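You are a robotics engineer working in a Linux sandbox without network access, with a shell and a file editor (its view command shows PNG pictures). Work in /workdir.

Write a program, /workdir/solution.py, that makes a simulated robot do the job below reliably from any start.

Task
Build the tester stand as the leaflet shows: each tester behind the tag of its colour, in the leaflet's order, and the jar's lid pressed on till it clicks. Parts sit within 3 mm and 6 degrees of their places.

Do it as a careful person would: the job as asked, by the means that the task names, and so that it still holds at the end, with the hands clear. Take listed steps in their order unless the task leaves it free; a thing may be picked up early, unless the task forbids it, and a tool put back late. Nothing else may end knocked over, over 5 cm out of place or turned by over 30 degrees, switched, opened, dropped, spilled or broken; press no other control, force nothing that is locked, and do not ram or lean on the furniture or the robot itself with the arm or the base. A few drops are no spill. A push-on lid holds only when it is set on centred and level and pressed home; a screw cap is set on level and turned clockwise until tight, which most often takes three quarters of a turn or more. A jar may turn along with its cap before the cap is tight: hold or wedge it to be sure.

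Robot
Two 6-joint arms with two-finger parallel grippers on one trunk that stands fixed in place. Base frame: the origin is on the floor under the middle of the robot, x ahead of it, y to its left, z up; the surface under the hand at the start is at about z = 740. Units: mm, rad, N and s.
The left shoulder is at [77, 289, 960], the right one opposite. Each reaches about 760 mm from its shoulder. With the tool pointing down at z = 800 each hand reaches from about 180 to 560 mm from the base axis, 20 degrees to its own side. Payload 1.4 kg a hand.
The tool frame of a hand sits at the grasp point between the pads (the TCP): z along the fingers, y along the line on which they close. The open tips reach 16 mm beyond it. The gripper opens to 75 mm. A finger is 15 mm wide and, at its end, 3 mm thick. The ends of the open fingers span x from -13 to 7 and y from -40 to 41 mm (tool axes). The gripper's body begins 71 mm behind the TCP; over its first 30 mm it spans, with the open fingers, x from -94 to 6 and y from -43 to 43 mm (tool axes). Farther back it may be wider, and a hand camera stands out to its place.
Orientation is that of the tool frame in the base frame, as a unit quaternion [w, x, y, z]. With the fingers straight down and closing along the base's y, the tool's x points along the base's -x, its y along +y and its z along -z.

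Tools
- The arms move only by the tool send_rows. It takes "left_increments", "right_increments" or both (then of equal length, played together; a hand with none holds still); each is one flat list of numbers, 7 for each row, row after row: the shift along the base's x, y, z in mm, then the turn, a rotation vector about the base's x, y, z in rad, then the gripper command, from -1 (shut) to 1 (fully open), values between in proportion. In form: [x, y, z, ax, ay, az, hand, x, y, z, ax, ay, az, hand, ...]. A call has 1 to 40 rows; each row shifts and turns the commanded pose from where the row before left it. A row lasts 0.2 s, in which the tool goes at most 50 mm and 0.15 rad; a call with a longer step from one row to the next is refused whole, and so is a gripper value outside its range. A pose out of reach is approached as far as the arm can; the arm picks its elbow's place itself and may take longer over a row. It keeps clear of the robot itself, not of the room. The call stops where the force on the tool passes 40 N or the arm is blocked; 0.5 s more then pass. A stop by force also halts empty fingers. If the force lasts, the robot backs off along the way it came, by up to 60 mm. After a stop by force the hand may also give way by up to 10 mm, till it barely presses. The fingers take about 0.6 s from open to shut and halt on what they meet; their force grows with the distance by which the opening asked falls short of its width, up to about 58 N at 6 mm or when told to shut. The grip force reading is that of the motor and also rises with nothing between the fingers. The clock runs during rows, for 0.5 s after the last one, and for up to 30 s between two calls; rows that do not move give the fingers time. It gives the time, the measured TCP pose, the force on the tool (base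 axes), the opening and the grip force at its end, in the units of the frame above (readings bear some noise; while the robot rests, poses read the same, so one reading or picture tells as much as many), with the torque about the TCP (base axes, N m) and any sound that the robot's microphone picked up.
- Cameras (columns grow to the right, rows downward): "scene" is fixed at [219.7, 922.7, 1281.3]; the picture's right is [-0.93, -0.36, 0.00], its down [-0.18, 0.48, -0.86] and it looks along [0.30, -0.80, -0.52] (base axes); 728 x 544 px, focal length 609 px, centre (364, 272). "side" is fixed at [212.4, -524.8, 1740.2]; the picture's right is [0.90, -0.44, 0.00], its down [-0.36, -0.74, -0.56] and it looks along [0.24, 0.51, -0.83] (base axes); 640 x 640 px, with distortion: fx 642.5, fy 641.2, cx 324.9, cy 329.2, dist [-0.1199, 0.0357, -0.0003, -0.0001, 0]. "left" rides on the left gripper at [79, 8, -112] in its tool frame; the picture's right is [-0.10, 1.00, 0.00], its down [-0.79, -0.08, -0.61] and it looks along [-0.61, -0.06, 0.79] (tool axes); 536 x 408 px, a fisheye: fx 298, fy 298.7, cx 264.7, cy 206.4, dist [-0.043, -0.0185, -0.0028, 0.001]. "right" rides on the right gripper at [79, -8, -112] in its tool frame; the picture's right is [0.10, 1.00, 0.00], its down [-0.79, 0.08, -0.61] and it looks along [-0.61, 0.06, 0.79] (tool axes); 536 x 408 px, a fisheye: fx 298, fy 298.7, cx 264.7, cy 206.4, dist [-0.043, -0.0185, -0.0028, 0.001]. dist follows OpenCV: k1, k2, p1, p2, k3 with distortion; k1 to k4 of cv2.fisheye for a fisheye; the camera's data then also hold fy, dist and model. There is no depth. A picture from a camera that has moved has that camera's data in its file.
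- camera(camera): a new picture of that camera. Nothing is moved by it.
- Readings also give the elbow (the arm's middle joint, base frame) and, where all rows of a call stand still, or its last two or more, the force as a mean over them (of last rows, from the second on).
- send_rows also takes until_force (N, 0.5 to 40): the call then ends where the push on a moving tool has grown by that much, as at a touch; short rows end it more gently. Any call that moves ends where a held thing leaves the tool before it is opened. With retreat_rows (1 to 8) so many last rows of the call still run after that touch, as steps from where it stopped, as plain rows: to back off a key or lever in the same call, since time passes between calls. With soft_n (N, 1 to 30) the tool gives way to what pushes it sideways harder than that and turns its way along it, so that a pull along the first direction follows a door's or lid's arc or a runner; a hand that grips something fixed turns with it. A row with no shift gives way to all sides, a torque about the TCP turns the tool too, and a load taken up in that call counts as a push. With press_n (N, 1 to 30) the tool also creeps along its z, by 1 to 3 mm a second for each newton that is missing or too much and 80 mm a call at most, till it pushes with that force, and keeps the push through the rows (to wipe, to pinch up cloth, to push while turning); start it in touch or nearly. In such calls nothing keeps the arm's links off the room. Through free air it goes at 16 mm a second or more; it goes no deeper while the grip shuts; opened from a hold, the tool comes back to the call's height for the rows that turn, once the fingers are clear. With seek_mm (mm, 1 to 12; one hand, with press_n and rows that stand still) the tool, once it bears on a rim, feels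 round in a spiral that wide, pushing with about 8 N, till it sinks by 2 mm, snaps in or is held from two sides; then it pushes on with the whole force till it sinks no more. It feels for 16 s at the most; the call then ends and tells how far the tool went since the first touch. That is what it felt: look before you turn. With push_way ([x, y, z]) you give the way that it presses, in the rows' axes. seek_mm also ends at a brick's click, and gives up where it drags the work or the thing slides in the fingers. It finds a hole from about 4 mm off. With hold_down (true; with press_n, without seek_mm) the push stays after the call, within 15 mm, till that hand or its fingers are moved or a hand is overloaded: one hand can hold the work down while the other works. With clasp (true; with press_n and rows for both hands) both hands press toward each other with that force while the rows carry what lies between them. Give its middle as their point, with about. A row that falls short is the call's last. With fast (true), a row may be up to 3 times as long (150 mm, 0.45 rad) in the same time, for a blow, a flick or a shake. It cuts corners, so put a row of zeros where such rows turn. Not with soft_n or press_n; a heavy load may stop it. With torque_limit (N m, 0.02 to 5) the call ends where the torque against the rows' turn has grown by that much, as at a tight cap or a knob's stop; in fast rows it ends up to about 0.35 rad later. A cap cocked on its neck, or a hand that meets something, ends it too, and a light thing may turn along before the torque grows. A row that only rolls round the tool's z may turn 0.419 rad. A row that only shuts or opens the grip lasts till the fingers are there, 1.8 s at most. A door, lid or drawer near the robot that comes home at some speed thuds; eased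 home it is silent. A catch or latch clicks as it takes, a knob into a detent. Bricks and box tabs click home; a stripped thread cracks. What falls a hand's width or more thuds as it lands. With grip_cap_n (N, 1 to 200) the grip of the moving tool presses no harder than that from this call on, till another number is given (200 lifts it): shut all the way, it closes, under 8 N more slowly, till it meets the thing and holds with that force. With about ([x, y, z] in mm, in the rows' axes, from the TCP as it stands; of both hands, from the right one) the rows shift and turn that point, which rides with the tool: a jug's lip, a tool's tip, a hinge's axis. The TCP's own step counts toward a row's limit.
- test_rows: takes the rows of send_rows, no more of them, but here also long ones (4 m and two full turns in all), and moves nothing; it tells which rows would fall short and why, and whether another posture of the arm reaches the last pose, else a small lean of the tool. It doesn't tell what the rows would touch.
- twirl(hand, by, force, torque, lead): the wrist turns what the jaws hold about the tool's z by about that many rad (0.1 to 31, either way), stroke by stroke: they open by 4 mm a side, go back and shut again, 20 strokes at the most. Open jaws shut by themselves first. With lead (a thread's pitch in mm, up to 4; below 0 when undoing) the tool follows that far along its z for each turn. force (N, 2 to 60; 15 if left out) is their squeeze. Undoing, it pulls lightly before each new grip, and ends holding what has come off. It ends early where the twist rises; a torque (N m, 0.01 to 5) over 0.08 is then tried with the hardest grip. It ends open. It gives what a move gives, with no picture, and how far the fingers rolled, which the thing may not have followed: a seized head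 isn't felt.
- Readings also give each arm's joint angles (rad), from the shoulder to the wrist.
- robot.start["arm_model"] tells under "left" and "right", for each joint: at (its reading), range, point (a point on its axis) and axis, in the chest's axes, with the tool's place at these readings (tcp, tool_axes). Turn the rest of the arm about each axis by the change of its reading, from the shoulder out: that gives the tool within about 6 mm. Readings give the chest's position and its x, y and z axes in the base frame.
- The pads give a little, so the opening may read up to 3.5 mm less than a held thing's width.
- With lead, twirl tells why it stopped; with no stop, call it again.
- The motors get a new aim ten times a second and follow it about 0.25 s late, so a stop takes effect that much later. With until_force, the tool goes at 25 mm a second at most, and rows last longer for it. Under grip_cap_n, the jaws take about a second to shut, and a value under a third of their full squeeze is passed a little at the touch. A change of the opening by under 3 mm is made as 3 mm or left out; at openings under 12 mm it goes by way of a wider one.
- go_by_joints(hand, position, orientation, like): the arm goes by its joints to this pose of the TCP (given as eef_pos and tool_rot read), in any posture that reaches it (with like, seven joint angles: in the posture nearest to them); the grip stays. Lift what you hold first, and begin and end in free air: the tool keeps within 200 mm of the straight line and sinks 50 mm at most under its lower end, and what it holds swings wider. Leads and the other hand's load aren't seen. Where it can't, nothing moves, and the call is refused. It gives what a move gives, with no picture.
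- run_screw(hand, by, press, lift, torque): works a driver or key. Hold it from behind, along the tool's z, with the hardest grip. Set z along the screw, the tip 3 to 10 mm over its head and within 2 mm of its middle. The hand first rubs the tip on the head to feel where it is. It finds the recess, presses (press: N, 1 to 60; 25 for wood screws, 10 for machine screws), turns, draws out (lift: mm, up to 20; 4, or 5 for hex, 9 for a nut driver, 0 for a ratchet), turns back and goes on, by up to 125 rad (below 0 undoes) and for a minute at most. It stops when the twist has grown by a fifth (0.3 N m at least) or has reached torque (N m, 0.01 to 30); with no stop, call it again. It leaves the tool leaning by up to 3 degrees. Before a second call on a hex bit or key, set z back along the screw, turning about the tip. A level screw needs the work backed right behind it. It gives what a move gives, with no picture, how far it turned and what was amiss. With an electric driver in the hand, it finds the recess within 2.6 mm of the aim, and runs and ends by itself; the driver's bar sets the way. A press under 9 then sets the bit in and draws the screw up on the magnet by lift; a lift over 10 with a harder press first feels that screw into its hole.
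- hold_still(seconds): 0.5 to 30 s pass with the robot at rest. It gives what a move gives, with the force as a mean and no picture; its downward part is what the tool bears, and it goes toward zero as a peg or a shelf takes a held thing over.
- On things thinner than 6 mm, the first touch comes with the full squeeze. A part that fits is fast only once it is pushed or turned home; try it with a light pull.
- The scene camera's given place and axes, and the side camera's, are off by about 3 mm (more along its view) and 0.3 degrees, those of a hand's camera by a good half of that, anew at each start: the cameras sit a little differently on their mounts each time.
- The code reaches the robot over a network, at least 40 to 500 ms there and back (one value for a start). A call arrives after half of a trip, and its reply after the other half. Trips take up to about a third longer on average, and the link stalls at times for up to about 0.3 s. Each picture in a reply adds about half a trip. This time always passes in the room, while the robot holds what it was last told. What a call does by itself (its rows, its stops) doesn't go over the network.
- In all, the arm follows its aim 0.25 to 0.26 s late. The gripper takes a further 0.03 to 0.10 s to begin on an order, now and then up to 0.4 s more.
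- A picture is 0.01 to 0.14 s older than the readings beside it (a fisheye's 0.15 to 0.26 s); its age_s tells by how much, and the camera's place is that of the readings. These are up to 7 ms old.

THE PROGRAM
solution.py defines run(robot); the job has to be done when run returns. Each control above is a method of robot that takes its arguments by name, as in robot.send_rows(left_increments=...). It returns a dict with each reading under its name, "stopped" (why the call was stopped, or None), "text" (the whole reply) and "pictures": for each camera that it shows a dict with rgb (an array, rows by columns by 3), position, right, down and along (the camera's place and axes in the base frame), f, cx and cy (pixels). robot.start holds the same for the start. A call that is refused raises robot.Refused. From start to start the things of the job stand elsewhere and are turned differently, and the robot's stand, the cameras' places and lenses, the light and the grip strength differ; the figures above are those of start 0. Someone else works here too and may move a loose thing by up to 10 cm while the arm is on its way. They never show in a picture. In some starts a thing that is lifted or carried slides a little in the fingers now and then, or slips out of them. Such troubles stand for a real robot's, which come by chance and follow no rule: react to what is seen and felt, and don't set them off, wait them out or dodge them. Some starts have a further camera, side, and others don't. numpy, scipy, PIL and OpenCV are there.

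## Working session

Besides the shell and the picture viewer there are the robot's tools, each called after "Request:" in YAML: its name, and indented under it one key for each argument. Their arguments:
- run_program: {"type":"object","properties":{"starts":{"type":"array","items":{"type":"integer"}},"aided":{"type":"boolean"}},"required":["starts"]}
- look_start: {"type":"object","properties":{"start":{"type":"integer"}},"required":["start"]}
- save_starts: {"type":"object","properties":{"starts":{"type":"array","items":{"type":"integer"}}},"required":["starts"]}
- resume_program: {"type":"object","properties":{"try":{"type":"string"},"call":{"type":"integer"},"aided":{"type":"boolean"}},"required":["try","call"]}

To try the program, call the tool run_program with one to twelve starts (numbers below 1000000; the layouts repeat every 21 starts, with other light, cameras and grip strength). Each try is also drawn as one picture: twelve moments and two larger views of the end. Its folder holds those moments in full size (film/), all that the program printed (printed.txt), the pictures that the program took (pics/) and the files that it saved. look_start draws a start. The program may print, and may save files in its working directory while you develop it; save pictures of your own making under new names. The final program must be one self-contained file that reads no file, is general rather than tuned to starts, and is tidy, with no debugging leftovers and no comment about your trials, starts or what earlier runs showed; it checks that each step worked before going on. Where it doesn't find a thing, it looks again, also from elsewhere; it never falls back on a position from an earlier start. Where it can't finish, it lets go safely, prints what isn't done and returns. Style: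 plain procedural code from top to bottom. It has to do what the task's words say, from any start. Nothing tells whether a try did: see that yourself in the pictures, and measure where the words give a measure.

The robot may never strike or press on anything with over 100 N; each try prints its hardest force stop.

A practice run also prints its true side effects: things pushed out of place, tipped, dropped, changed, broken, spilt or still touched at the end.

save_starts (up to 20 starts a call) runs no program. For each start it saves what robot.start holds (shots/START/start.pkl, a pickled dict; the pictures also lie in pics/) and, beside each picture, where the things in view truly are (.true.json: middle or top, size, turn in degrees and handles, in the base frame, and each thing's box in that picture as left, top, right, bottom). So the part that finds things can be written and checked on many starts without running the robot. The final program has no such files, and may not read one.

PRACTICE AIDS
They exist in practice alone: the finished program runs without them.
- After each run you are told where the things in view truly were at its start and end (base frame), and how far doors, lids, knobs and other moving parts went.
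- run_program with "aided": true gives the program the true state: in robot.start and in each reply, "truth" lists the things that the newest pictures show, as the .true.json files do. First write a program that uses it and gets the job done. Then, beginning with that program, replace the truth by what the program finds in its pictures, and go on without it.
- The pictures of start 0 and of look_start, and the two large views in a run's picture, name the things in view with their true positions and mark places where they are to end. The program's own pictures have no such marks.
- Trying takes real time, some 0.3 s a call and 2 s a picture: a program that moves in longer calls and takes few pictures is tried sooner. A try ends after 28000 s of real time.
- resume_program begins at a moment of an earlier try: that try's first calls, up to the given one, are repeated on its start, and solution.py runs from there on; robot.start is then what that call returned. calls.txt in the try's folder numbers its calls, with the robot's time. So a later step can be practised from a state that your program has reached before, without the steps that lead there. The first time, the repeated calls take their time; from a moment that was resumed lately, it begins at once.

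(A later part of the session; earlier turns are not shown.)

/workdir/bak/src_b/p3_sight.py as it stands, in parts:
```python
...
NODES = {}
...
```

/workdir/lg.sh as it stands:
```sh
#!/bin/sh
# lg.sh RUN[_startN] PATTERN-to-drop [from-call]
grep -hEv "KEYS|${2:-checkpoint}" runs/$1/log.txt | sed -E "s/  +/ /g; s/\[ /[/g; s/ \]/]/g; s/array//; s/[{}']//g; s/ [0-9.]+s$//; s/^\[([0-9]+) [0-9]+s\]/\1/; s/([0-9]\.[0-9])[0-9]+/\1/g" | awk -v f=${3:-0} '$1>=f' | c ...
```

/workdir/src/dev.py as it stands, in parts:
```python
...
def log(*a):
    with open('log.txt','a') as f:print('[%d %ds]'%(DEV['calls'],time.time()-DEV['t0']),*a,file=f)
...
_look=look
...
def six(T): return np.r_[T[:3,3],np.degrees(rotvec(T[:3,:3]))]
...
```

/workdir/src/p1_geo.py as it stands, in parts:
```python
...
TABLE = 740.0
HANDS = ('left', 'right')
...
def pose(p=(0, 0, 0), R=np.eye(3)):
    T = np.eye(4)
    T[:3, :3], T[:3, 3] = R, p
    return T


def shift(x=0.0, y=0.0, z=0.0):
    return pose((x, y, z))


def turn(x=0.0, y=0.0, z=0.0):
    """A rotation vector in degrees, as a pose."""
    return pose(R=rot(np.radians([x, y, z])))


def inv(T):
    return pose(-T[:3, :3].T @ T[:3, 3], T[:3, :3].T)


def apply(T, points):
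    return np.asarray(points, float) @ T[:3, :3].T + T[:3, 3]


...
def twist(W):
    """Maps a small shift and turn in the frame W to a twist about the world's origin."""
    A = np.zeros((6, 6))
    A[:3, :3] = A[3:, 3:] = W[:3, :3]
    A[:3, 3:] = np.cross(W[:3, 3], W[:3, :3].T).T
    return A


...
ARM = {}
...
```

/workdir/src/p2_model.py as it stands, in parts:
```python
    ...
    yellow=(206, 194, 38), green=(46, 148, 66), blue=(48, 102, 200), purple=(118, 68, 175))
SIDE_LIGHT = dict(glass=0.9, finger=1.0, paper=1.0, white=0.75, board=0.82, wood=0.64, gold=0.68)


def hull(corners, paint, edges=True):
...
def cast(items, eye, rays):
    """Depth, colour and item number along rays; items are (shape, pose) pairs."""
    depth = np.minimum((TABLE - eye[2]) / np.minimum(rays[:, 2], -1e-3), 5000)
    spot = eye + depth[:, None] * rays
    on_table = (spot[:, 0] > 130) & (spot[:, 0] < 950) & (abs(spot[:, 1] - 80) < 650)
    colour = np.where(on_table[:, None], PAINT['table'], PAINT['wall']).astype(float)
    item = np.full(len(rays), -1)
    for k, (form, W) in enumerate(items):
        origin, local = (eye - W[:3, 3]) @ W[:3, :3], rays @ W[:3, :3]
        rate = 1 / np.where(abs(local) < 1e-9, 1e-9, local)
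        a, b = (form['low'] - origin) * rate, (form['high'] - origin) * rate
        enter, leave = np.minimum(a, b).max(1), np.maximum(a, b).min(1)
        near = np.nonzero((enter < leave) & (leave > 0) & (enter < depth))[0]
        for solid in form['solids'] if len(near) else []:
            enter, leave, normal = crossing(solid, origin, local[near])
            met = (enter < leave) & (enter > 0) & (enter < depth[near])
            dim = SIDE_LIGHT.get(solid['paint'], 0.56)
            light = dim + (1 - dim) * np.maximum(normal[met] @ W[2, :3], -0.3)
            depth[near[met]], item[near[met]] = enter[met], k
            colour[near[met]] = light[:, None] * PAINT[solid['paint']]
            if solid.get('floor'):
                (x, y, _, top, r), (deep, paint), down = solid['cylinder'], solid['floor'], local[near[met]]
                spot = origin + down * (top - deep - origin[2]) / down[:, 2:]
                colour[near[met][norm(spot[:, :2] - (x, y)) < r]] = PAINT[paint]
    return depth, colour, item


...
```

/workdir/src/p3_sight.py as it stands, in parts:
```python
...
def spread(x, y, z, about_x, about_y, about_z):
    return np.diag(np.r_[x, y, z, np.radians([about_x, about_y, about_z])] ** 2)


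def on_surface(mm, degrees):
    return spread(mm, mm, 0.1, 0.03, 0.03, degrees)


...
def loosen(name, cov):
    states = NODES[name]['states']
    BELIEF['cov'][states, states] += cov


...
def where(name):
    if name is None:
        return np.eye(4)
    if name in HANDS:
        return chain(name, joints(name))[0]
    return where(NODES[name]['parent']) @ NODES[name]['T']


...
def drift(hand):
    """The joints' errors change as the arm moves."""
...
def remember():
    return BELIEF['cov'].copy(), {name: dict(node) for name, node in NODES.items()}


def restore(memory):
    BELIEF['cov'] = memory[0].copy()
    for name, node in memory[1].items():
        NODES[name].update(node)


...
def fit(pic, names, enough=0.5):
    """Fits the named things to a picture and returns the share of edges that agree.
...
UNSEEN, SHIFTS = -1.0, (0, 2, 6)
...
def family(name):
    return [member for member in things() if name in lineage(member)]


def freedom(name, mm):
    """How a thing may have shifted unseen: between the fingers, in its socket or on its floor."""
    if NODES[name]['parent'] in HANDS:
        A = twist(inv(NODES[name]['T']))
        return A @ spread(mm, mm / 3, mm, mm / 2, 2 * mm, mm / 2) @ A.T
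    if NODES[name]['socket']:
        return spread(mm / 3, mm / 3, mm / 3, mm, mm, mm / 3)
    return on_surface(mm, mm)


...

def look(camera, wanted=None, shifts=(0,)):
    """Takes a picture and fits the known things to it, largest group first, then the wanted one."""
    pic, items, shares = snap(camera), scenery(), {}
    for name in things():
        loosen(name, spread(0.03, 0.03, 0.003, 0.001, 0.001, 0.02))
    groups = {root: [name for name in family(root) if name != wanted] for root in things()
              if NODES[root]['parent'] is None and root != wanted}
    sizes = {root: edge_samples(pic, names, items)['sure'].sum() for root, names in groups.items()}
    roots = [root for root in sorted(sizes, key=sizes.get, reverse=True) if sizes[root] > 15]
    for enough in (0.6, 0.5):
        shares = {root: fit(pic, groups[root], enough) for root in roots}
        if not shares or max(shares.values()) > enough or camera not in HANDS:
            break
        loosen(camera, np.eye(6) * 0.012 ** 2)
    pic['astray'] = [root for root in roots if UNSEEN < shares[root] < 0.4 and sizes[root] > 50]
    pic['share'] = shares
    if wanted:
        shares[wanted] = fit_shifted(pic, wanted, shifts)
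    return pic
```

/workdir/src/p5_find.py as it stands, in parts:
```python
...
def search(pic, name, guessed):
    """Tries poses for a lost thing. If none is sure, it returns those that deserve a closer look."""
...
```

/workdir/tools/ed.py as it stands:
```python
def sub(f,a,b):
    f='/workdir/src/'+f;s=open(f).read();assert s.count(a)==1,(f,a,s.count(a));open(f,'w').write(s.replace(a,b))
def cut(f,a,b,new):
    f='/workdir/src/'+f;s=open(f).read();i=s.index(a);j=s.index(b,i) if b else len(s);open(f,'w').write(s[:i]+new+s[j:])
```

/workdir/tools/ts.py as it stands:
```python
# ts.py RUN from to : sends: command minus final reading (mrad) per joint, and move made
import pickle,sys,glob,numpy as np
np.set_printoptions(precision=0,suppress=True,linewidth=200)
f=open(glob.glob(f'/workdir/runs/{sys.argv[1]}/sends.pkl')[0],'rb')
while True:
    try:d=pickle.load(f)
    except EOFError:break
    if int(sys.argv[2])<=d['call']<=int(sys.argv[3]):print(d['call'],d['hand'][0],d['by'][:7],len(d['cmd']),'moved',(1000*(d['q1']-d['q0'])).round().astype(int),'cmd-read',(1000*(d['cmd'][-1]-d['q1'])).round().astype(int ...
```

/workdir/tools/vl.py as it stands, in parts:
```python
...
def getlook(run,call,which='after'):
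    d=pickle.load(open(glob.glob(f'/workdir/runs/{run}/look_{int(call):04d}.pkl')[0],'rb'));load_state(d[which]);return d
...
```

View /workdir/viz/v.png

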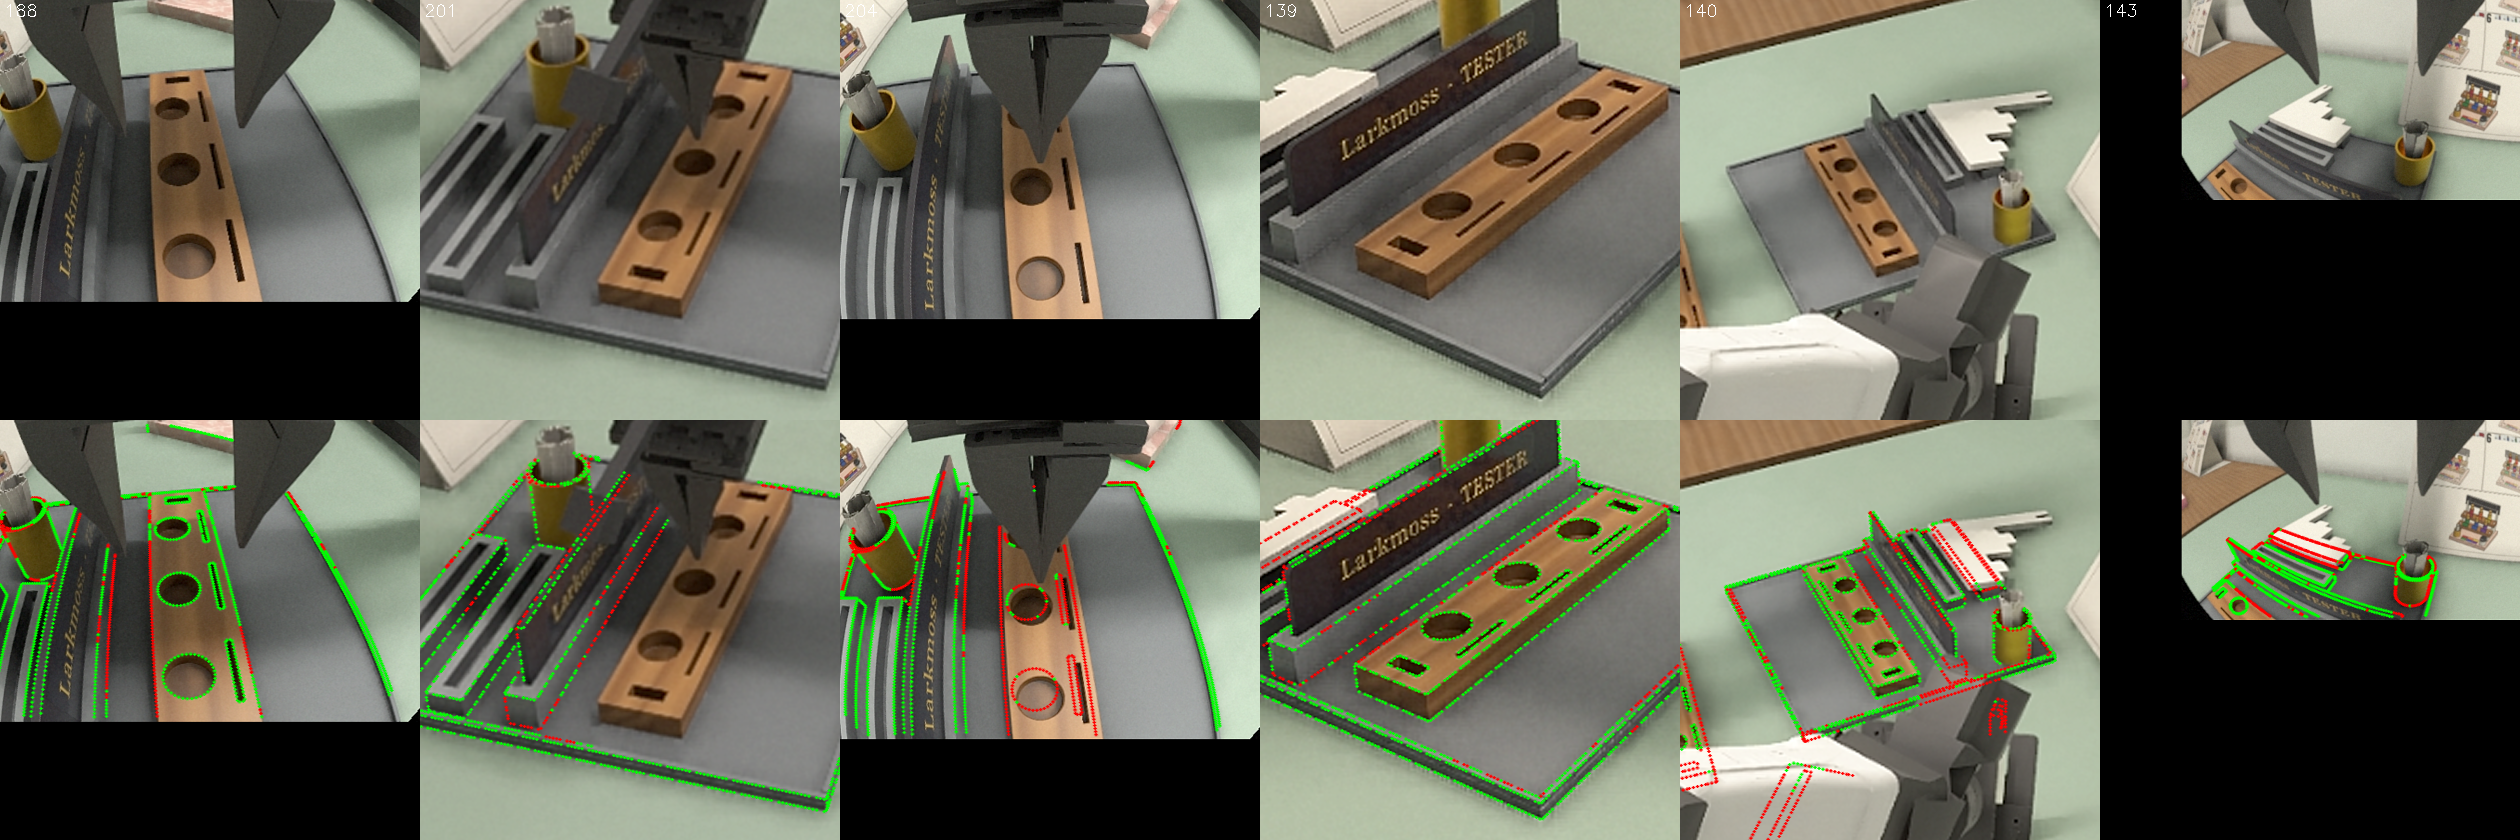

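```bash
cd /workdir && python tools/ts.py 029_start6 191 198; ./lg.sh 029_start22 "checkpoint|watch|look" 226 | awk '$1<=300' | head -40; python tools/te.py 029_start22 board 230 290 | cut -c1-130
```

```text
191 l glide 1 moved [  5  -8 -21  14   3   2] cmd-read [ -2  -8 -11  10  -4  -1] F [ 4.  1. -1.]
192 l glide 1 moved [ -4   9  18 -10  -4  -3] cmd-read [-4 16 -8  0 -8 -3] F [-5. -2. -1.]
193 l grip 3 moved [  0   0 -10   5  -1  -2] cmd-read [-3  4 -2  4  0 -4] F [2. 0. 1.]
194 l squeeze 3 moved [ 0 -2  0  3  2  0] cmd-read [ -4   6 -13   6  -3  -6] F [-3. -0.  0.]
195 l glide 9 moved [ -1 -72  -1  66   0 -11] cmd-read [ -2 -30  -1   1  12  -5] F [ 2.  0. -1.]
196 l travel 21 moved [ 549 -342  103  148  148 1453] cmd-read [  1  11 -15  49  -5   0] F [-5.  3. -2.]
198 l glide 3 moved [12  6 42  1 19 14] cmd-read [  4  12   0  28 -12  12] F [2. 1. 0.]
230 shut [1.9 -2.4 3.4 -0.5 -0.0 0.1] 3.8
235 inhand [0.0 -4.2 -0.6 -3.5 -0.0 -0.1]
241 aimed [1.0 0.1 0.9 0.1 -0.2 -0.0]
242 pressed [0.4 -1.2 2.2 -0.2 -0.0 0.2] 2.3
243 wiggled [1.1 -2.8 3.0 -0.2 -0.5 -0.0] 4.1
244 wiggled [1.7 -2.2 3.0 -0.3 -0.6 0.0] 4.4
245 wiggled [1.0 -3.1 3.0 -0.6 -0.6 -0.1] 4.2
249 inhand [-0.0 0.0 -0.0 -0.0 -0.0 0.0]
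255 aimed [1.0 -0.9 -0.6 0.1 0. -0.1]
256 pressed [0.7 -0.2 2.3 -0.0 -0.0 0.2] 2.6
257 wiggled [1.9 -2.2 2.7 -0.6 -0.3 -0.0] 3.6
258 wiggled [2.5 -2.0 2.8 -0.0 -0.6 0.0] 4.2
259 wiggled [1.6 -2.1 2.5 -0.6 -0.5 0.0] 3.6
263 inhand [-0.0 -0.0 -0.0 0.0 -0.0 -0.0]
269 aimed [-0.9 0.1 0.0 0.1 0.2 -0.0]
270 pressed [1.8 -1.6 2.4 -0.3 -0.0 0.0] 2.5
271 wiggled [1.1 -3.0 3.1 -0.5 -0.3 -0.0] 3.9
272 wiggled [2.1 -3.0 2.9 -0.5 -0.5 -0.0] 4.0
273 wiggled [2.4 -3.2 2.9 -0.5 -0.5 -0.0] 4.0
275 TROUBLE the board does not go in
277 inhand [0.0 0.0 -0.0 -0.0 -0.0 0.0]
283 aimed [-1.9 0.3 -0.6 0.0 0.3 0.2]
284 pressed [0.8 -0.4 2.4 -0.0 -0.0 0.0] 2.5
285 wiggled [0.9 -1.8 2.7 -0.3 -0.2 0.0] 3.2
286 wiggled [1.5 -2.1 2.8 -0.5 -0.3 0.0] 3.4
287 wiggled [2.6 -1.4 2.9 -0.5 -0.4 0.0] 3.7
291 inhand [0.0 -0.0 -0. 0.0 -0. -0.0]
297 aimed [-0.7 -0.6 0.0 -0.0 0.1 0.0]
298 pressed [1.7 -2.1 2.4 -0.5 -0.1 -0.0] 2.7
299 wiggled [1.2 -3.1 2.8 -0.8 -0.4 -0.1] 3.8
300 wiggled [3.2 -2.8 3.0 -0.8 -0.6 -0.1] 4.2
235 left 1.0 belief-true [ 2.2 -0.8 -1.8] sigma [3.4 0.3 2.1] tilt 8 [ 1.3 -3.3 58.3  4.3 -0.1 -0.2] base [405.3 118.2 740. ]
237 left 1.0 belief-true [ 1.8 -0.7 -2.1] sigma [3.1 0.2 2. ] tilt 11 [-0.3  5.3 37.1  7.7  0.6  0. ] base [405.3 118.2 740. ]
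238 right 0.63 belief-true [ 0.5 -1.2  3.2] sigma [0.3 0.2 0.4] tilt 11 [-1.1  4.7 42.5  7.6 -0.5  0. ] base [405.3 118.2 740. ]
249 left 1.0 belief-true [ 0.7 -1.2  2.2] sigma [0.6 0.4 0.7] tilt 12 [ 0.3  4.9 57.5  8.  -0.1 -0.3] base [405.3 118.2 740. ]
251 left 0.99 belief-true [ 1.  -0.8  2.9] sigma [0.6 0.4 0.7] tilt 12 [-0.6  3.3 37.2  7.9 -0.   0.1] base [405.3 118.2 740. ]
252 right 0.63 belief-true [ 0.6 -0.7  3.3] sigma [0.3 0.4 0.4] tilt 12 [-2.2  3.5 37.6  8.1  0.6  0.2] base [405.3 118.2 740. ]
263 left 0.99 belief-true [ 0.5 -0.8  2.5] sigma [0.6 0.5 0.7] tilt 12 [ 0.9  2.7 57.8  8.   0.1 -0.3] base [405.3 118.2 740. ]
265 left 0.99 belief-true [ 0.2 -1.1  3.3] sigma [0.6 0.2 0.7] tilt 12 [-0.3  1.8 34.5  7.7  0.2 -0. ] base [405.3 118.2 740. ]
266 right 0.62 belief-true [ 0.2 -1.1  3.6] sigma [0.3 0.2 0.3] tilt 12 [-0.9  1.8 34.8  7.7  0.6  0. ] base [405.3 118.2 740. ]
277 left 0.99 belief-true [ 0.3 -0.4  3.6] sigma [0.6 0.5 0.6] tilt 12 [-1.8  3.8 60.9  7.7 -0.1  0.2] base [405.3 118.2 740. ]
279 left 0.98 belief-true [ 0.3 -0.5  3.3] sigma [0.6 0.4 0.6] tilt 12 [ 0.4  4.2 37.6  8.1 -0.1  0.1] base [405.3 118.2 740. ]
280 right 0.59 belief-true [ 0.4 -0.3  3.3] sigma [0.3 0.4 0.4] tilt 12 [ 0.3  4.5 37.6  8.2  0.3  0.2] base [405.3 118.2 740. ]
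```

```bash
cd /workdir && cat tools/lib.py tools/ed.py; python - <<'E'
import pickle,numpy as np
s=pickle.load(open('/workdir/shots/0/start.pkl','rb'))
print(np.array(s['arm_model']['left']['range']).round(2).tolist())
E
ls runs/029_start17/pics | tail -4; ls runs/029_start17/film
```

```text
import sys,glob,os
sys.path[:0]=['/workdir/tools']
_src=''.join(open(f).read() for f in sorted(glob.glob('/workdir/src/p[0-9]*.py')))+open('/workdir/src/dev.py').read()
exec(compile(_src,'all','exec'))
from mont import mont
def log(*a): print(*a)
def truth(s):
    T={}
    for f in glob.glob(f'/workdir/shots/{s}/pics/*.true.json'):
        for t in json.load(open(f))['things']: T[(t['name'],tuple(t['centre']))]=t
    return [t for k,t in sorted(T.items())]
class Fake:
    def __init__(s,n): s.start=pickle.load(open(f'/workdir/shots/{n}/start.pkl','rb'))
    def camera(s,camera): return dict(pictures={camera:s.start['pictures'][camera]})
def begin(n,tr=True):
    NODES.clear();ARM.clear();BELIEF['cov']=np.zeros((0,0));connect(Fake(n))
    if tr:from_truth(truth(n))
def draw(eye,at,f=500,size=(420,340),balls=None):
    eye,at=np.array(eye,float),np.array(at,float);z=unit(at-eye);x=unit(np.cross(z,UP));C=pose(eye,np.c_[x,np.cross(z,x),z])
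    pic=dict(f=f,cx=size[0]/2,cy=size[1]/2);uv=np.stack(np.meshgrid(np.arange(size[0]),np.arange(size[1])),-1).reshape(-1,2)
    im=cast(list(scenery().values()),eye,sight_line(pic,uv)@C[:3,:3].T)[1].reshape(size[1],size[0],3)[...,::-1].astype(np.uint8).copy()
    for b in ([] if balls is None else balls):
        P=apply(inv(C),b[:3]);cv2.circle(im,tuple(project(pic,P).astype(int)),int(b[3]*f/norm(P)),(0,0,255))
    return im
def worst(balls,skip=()):
    o=[(gap(balls,[(NODES[n]['shape'],where(n))]),n) for n in things() if n not in skip and lineage(n)[-1] not in HANDS]+[(gap(balls,[f]),'furn%d'%k) for k,f in enumerate(FURNITURE)]
    return [(round(float(a),1),n) for a,n in sorted(o)[:3]]
def pose_arm(h,T,op=None):
    ARM[h]['read']=solve(h,T)[0]-NODES[h]['T']
    if op is not None:ARM[h]['opening']=op
def sub(f,a,b):
    f='/workdir/src/'+f;s=open(f).read();assert s.count(a)==1,(f,a,s.count(a));open(f,'w').write(s.replace(a,b))
def cut(f,a,b,new):
    f='/workdir/src/'+f;s=open(f).read();i=s.index(a);j=s.index(b,i) if b else len(s);open(f,'w').write(s[:i]+new+s[j:])
[[-2.58, 3.02], [-1.54, 2.06], [0.0, 0.0], [0.03, 3.05], [-1.54, 1.54], [0.03, 3.11], [-2.06, 2.06]]
692_left.json
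692_left.png
693_right.json
693_right.png
00_0s.png
01_16s.png
02_57s.png
03_123s.png
04_185s.png
05_257s.png
06_376s.png
07_529s.png
08_688s.png
09_854s.png
10_1007s.png
11_1160s.png
```

```bash
cd /workdir && S=640 python tools/vl.py 029_start22 238:board:260 235:board:300 && cp viz/v.png viz/a.png && python - <<'E'
import cv2,numpy as np
a=cv2.imread('/workdir/viz/a.png');cv2.imwrite('/workdir/viz/v.png',cv2.resize(a,None,fx=.9,fy=.9,interpolation=cv2.INTER_AREA))
E
grep -h "board: " runs/029_*/log.txt | grep "look right" | sed -E 's/.*board.: ([-0-9.]+).*/\1/' | tr '\n' ' '
```

```text
(no output)
```

View /workdir/viz/v.png

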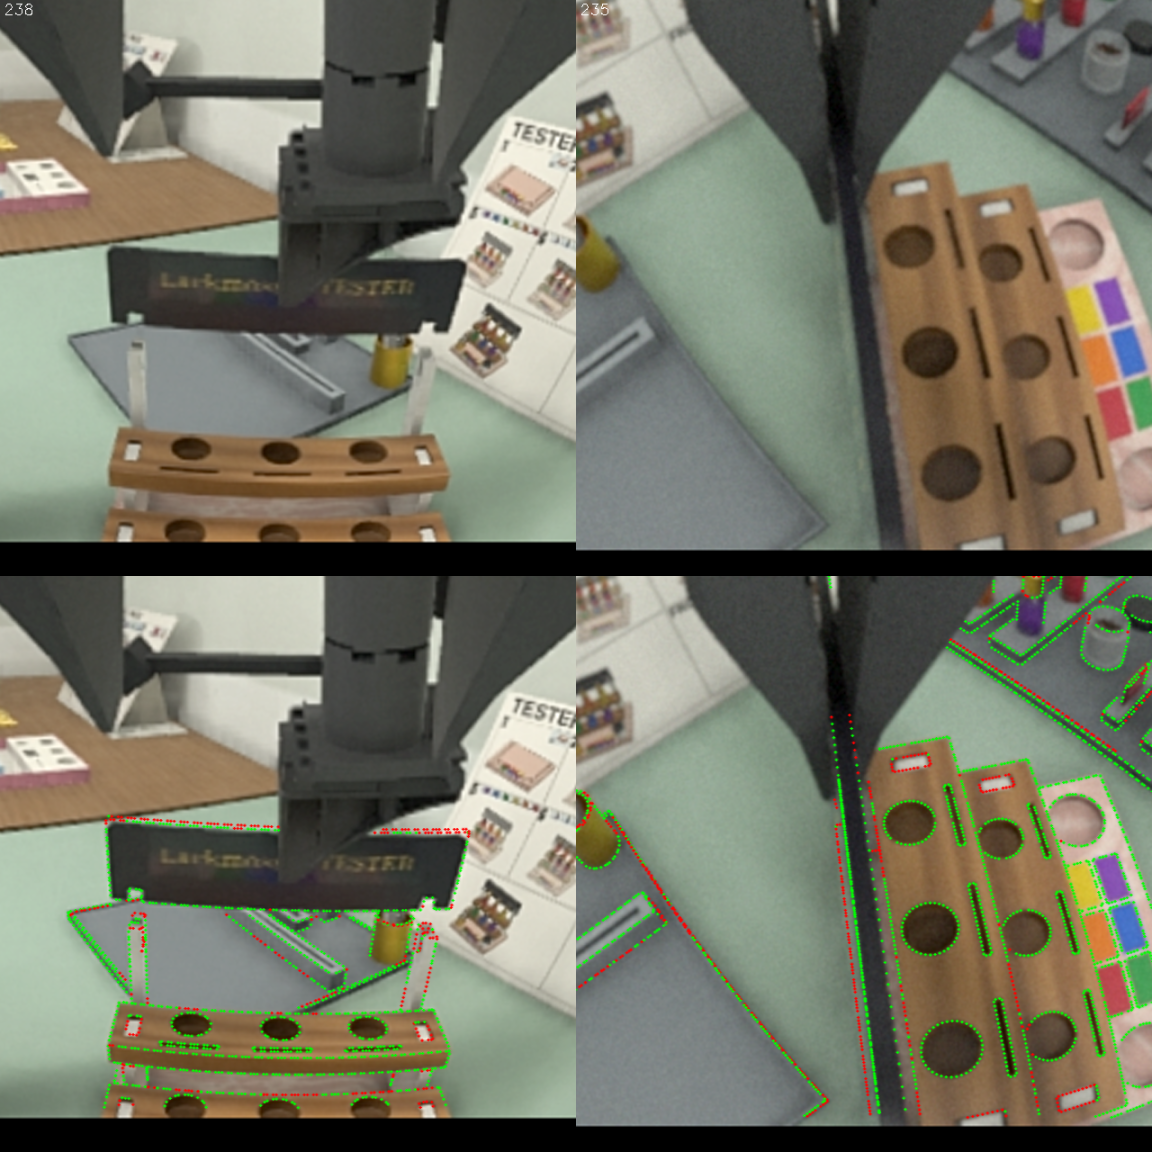

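```bash
cd /workdir && grep -E "look (left|right).*tag (red|green|yellow)" runs/029_start17/log.txt | sed -E "s/\{.*'(tag [a-z]+)': ([-0-9.]+)\}/\1 \2/" | cut -c1-50 | head -22 | tr '\n' ';'; python - <<'E'
import cv2,numpy as np
a=cv2.imread('/workdir/runs/029_start17/pics/692_left.png')[::-1,::-1];b=cv2.imread('/workdir/runs/029_start17/pics/693_right.png')[::-1,::-1]
c=cv2.imread('/workdir/runs/029_start17/film/11_1160s.png');print(c.shape)
cv2.imwrite('/workdir/viz/v.png',np.hstack([cv2.resize(x,None,fx=1.7,fy=1.7,interpolation=cv2.INTER_CUBIC) for x in (a,b)]))
E
```

```text
[207 580s] look right tag red 1.0 0.8s;[210 584s] look right tag red 1.0 0.7s;[215 589s] look right tag red -1.0 0.5s;[222 602s] look right tag red 0.96 0.7s;[224 606s] look right tag red 0.93 0.6s;[225 610s] look left tag red 0.73 0.7s;[234 623s] look left tag red 1.0 0.7s;[235 625s] look right tag red 0.94 0.6s;[265 679s] look right tag yellow 1.0 0.7s;[268 685s] look right tag yellow 1.0 0.8s;[272 689s] look right tag yellow 0.99 0.7s;[277 706s] look right tag yellow 1.0 0.8s;[279 711s] look right tag yellow 0.93 0.7s;[280 715s] look left tag yellow 0.73 0.9s;[289 730s] look left tag yellow 0.79 0.8s;[290 735s] look right tag yellow 0.97 0.8s;[292 741s] look right tag green 1.0 0.8s;[295 744s] look right tag green 0.95 0.6s;[300 749s] look right tag green 0.91 0.6s;[305 763s] look right tag green 0.89 0.8s;[307 770s] look right tag green 0.82 0.8s;[308 774s] look left tag green 0.8 0.8s;(400, 640, 3)
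```

View /workdir/viz/v.png

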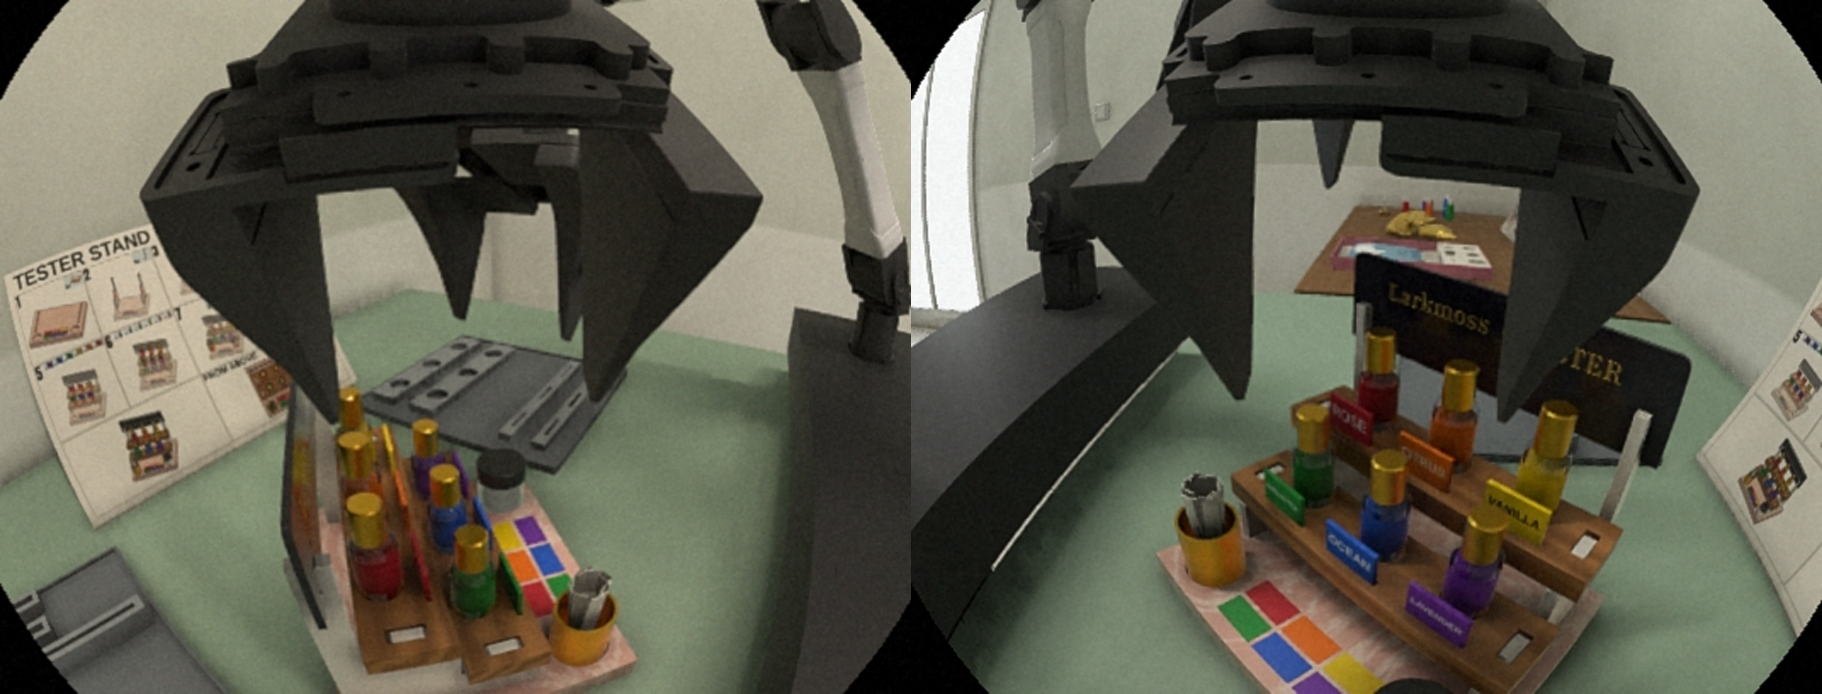

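```bash
cd /workdir && cp -r src bak/src_e && cat > tools/t40.py <<'E'
import re,glob,sys,numpy as np,collections
D=collections.defaultdict(list)
for f in sorted(glob.glob('/workdir/runs/029_*/log.txt')):
    L=open(f).read().split('\n');name=None
    for i,l in enumerate(L):
        m=re.search(r'PICK (\w+) (\w+( [a-z0-9]+)?)',l)
        if m:hand,name=m[1],m[2]
        if 'inhand' in l:
            ls=[L[i-1]]+[x for x in L[i+1:i+4] if ' look ' in x][:2]
            v=[float(re.search(r"'%s': ([-0-9.]+)"%name,x)[1]) for x in ls]
            D[name.split()[0]].append((v,f.split('/')[-2][9:],re.match(r'\[(\d+)',ls[-1])[1]))
for k,v in D.items():
    a=np.array([x[0] for x in v])
    print(k,len(a),'own',np.percentile(a[:,:2],[0,5,50]).round(2),'other',np.percentile(a[:,2],[0,5,25,50]).round(2),[(x[1],x[2],x[0][2]) for x in v if x[0][2]<.55][:6])
E
python tools/t40.py
```

```text
side 25 own [0.83 0.86 0.92] other [0.65 0.68 0.86 0.89] []
step 21 own [0.91 0.94 0.98] other [0.88 0.89 0.92 0.93] []
board 16 own [0.7  0.81 0.99] other [0.1  0.37 0.62 0.63] [('19', '250', 0.46), ('6', '200', 0.1)]
tag 59 own [0.46 0.65 0.94] other [-1.   -1.    0.61  0.75] [('18', '277', 0.36), ('18', '306', 0.52), ('18', '334', -1.0), ('19', '309', 0.49), ('19', '365', -1.0), ('20', '260', 0.52)]
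tester 54 own [0.48 0.6  0.84] other [-1.   -0.32  0.74  0.87] [('18', '443', 0.52), ('18', '502', -1.0), ('18', '545', -1.0), ('22', '562', 0.05), ('23', '508', 0.44), ('25', '519', -1.0)]
cup 9 own [0.67 0.7  0.76] other [0.36 0.43 0.59 0.66] [('18', '601', 0.54), ('19', '642', 0.36)]
jar 9 own [0.84 0.87 0.96] other [0.9  0.9  0.91 0.95] []
lid 9 own [0.79 0.82 0.92] other [0.91 0.91 0.94 0.96] []
```

```bash
cd /workdir && cat > tools/e41.py <<'E'
exec(open('/workdir/tools/ed.py').read())
sub('p2_model.py',"""            light = dim + (1 - dim) * np.maximum(normal[met] @ W[2, :3], -0.3)
""","""            light = dim + (1 - dim) * np.maximum(normal[met] @ W[2, :3], -0.3)
            light += GLOSS.get(solid['paint'], 0) * (1 + (normal[met] * local[near[met]]).sum(1)) ** 5
""")
sub('p2_model.py',"wood=0.64, gold=0.68)\n","wood=0.64, gold=0.68)\nGLOSS = dict(board=2.5)\n")
cut('p3_sight.py',"def freedom(name, mm):","def look(camera",'''def middle_of(name):
    form = NODES[name]['shape']
    return (form['low'] + form['high']) / 2


def level(name, W, cov):
    """Turns a spread in the room's axes, about a thing's middle, into one in its own frame."""
    A = twist(pose(middle_of(name), W[:3, :3].T))
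    return A @ cov @ A.T


def freedom(name, mm):
    """How a thing may have shifted unseen: between the fingers, in its socket or on its floor."""
    if NODES[name]['parent'] in HANDS:
        A = twist(inv(NODES[name]['T']))
        return A @ spread(mm, mm / 3, mm, mm / 2, 2 * mm, mm / 2) @ A.T
    if NODES[name]['socket']:
        return spread(mm / 3, mm / 3, mm / 3, mm, mm, mm / 3)
    return level(name, where(name), on_surface(mm, mm))


def fit_shifted(pic, name, shifts):
    """Fits a thing, giving it more freedom (mm) only where that fits clearly better.

    One that is held and still fits badly may have swung round between the fingers.
    """
    memory, best = remember(), (2 * UNSEEN, None)
    swings = (15, -15, 30, -30, 45, -45) * (NODES[name]['parent'] in HANDS and shifts == SHIFTS)
    for mm, swing in [(mm, 0) for mm in shifts] + [(4, swing) for swing in swings]:
        if mm and not UNSEEN < best[0] < (0.6 if swing else 0.82):
            break
        restore(memory)
        NODES[name]['T'] = turn(y=swing) @ NODES[name]['T']
        loosen(name, freedom(name, mm))
        share = fit(pic, family(name))
        if not mm or share > max(best[0] + 0.13, 0.68):
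            best = share, remember()
    restore(best[1])
    return best[0]


''')
E
python tools/e41.py; cat > tools/t41.py <<'E'
# replays a chain of looks at a held part, carrying the in-hand estimate along
exec(open('/workdir/tools/vl.py').read().split("if __name__")[0])
def relook(run,call,name,shifts,carry=None):
    global snap
    d=getlook(run,call,'before');a=d['after']['arm']
    for h in HANDS:ARM[h]['read']=a[h]['read'];drift(h)
    if carry is not None:NODES[name]['T']=carry;loosen(name,freedom(name,2))
    snap=lambda c:dict(d['pic']);T0=NODES[name]['T']
    pic=_look(d['pic']['node'][7:],name,shifts);tr=d['truth']
    pl=[t for t in tr if 'plinth' in t['name']];me=[t for t in tr if name in t['name']]
    e=None
    if pl and me:
        P=shift(*pl[0]['centre'][:2],TABLE)@turn(z=pl[0]['yaw']);e=(apply(inv(where('plinth'))@where(name),middle_of(name))-apply(inv(P),me[0]['centre'])).round(1),me[0]['tilt'],round(np.degrees(np.arccos(where(name)[2,2])),1)
    print(run,call,d['pic']['node'][7:],round(d['pic']['share'][name],2),'->',round(pic['share'][name],2),six(inv(T0)@NODES[name]['T']).round(1),e)
    return T0,NODES[name]['T']
if __name__=='__main__':
  for run in sorted(glob.glob('/workdir/runs/029_*')):
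    L=open(run+'/log.txt').read().split('\n');k=[i for i,l in enumerate(L) if 'PICK left board' in l]
    if not k:continue
    i=next(i for i in range(k[-1],len(L)) if 'inhand' in L[i])
    c=[int(re.match(r'\[(\d+)',x)[1]) for x in [L[i-1]]+[x for x in L[i+1:i+4] if ' look ' in x][:2]]
    T0,T=relook(run.split('/')[-1],c[0],'board',SHIFTS);relook(run.split('/')[-1],c[2],'board',SHIFTS,T)
E
python tools/t41.py | cut -c5-140
```

```text
start17 191 left 1.0 -> 0.9 [-0.  -0.2 -0.1 -0.3 -0.   0. ] (array([ 1.2, -1.1, -0.2]), 8, np.float64(7.5))
start17 194 right 0.65 -> 0.99 [-0.9  0.9  0.5  0.7  0.3  0.3] (array([ 0.3, -0.7, -0. ]), 12, np.float64(11.6))
start18 203 left 0.85 -> 1.0 [-0.7 -2.2  0.6 -2.2  0.9 -0.2] (array([-0.7, -0.8, -0.1]), 9, np.float64(6.2))
start18 206 right 0.63 -> 0.86 [ 1.8  0.5  0.5  0.3 -0.7 -0.1] (array([ 0.2, -0.4,  1.3]), 8, np.float64(5.7))
start19 247 left 1.0 -> 0.93 [ 0.5 -0.1 -0.5  0.  -0.1  0.3] (array([-0.6,  0.1, -2.7]), 8, np.float64(7.8))
start19 250 right 0.46 -> 0.91 [ 1.2  0.8  2.8  0.6 -0.2 -0.3] (array([1.2, 0.6, 0.2]), 12, np.float64(12.4))
start20 196 left 0.99 -> 0.89 [ 0.   0.1 -0.1  0.1 -0.  -0.1] (array([ 1. , -0.4, -1.4]), 8, np.float64(8.2))
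start20 200 right 0.62 -> 0.95 [-0.8  1.3  0.6  1.3 -1.7  0.3] (array([-0.4,  0.5,  0. ]), 11, np.float64(12.1))
start22 235 left 1.0 -> 0.91 [-0.  -0.3 -0.1  0.1 -0.1 -0. ] (array([ 2.2,  1.1, -0.9]), 8, np.float64(8.0))
start22 238 right 0.63 -> 0.93 [-1.2  0.7  1.1  1.  -0.   0.4] (array([0.7, 1.1, 0.3]), 11, np.float64(12.3))
start23 242 left 0.7 -> 0.98 [-0.   0.  -0.2 -0.   0.1  0. ] (array([-0.4,  0.1,  0.6]), 8, np.float64(7.5))
start23 245 right 0.82 -> 0.94 [ 0.5  0.3 -0.4  0.2 -0.4 -0.1] (array([0.6, 1. , 0.2]), 8, np.float64(7.7))
start24 190 left 1.0 -> 0.89 [-0.1  0.2  0.   0.1  0.   0.2] (array([ 0. , -0.1,  0.6]), 8, np.float64(7.9))
start24 193 right 0.74 -> 0.97 [ 0.2  0.4  0.5  0.3  0.1 -0.1] (array([ 0.5, -0.1,  0.3]), 11, np.float64(10.7))
start25 224 left 0.76 -> 0.87 [ 0.   0.  -0.1 -0.1  0.  -0. ] (array([ 0.9, -0.1, -1.2]), 8, np.float64(7.8))
start25 228 right 0.69 -> 0.96 [-0.3  1.5  0.   1.5  0.1  0.4] (array([ 0.2,  0.9, -1. ]), 8, np.float64(9.3))
start26 225 left 1.0 -> 1.0 [-0.  -0.  -0.2 -0.   0.   0.1] (array([ 1. , -0.3, -0.6]), 7, np.float64(7.1))
start26 228 right 0.86 -> 0.98 [-0.9  0.9  0.9  0.7  0.   0. ] (array([0.2, 0.8, 0.5]), 11, np.float64(10.8))
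start6 197 left 0.95 -> 0.75 [-0.  -1.6 -0.4 -2.6 -0.3 -1.1] (array([-9.2, -4.4, 23.9]), 29, np.float64(8.0))
start6 200 right 0.1 -> 0.83 [ 25.9   4.5 -19.9   3.9 -24.8  -1.6] (array([5.9, 1.2, 2.9]), 26, np.float64(27.3))
```

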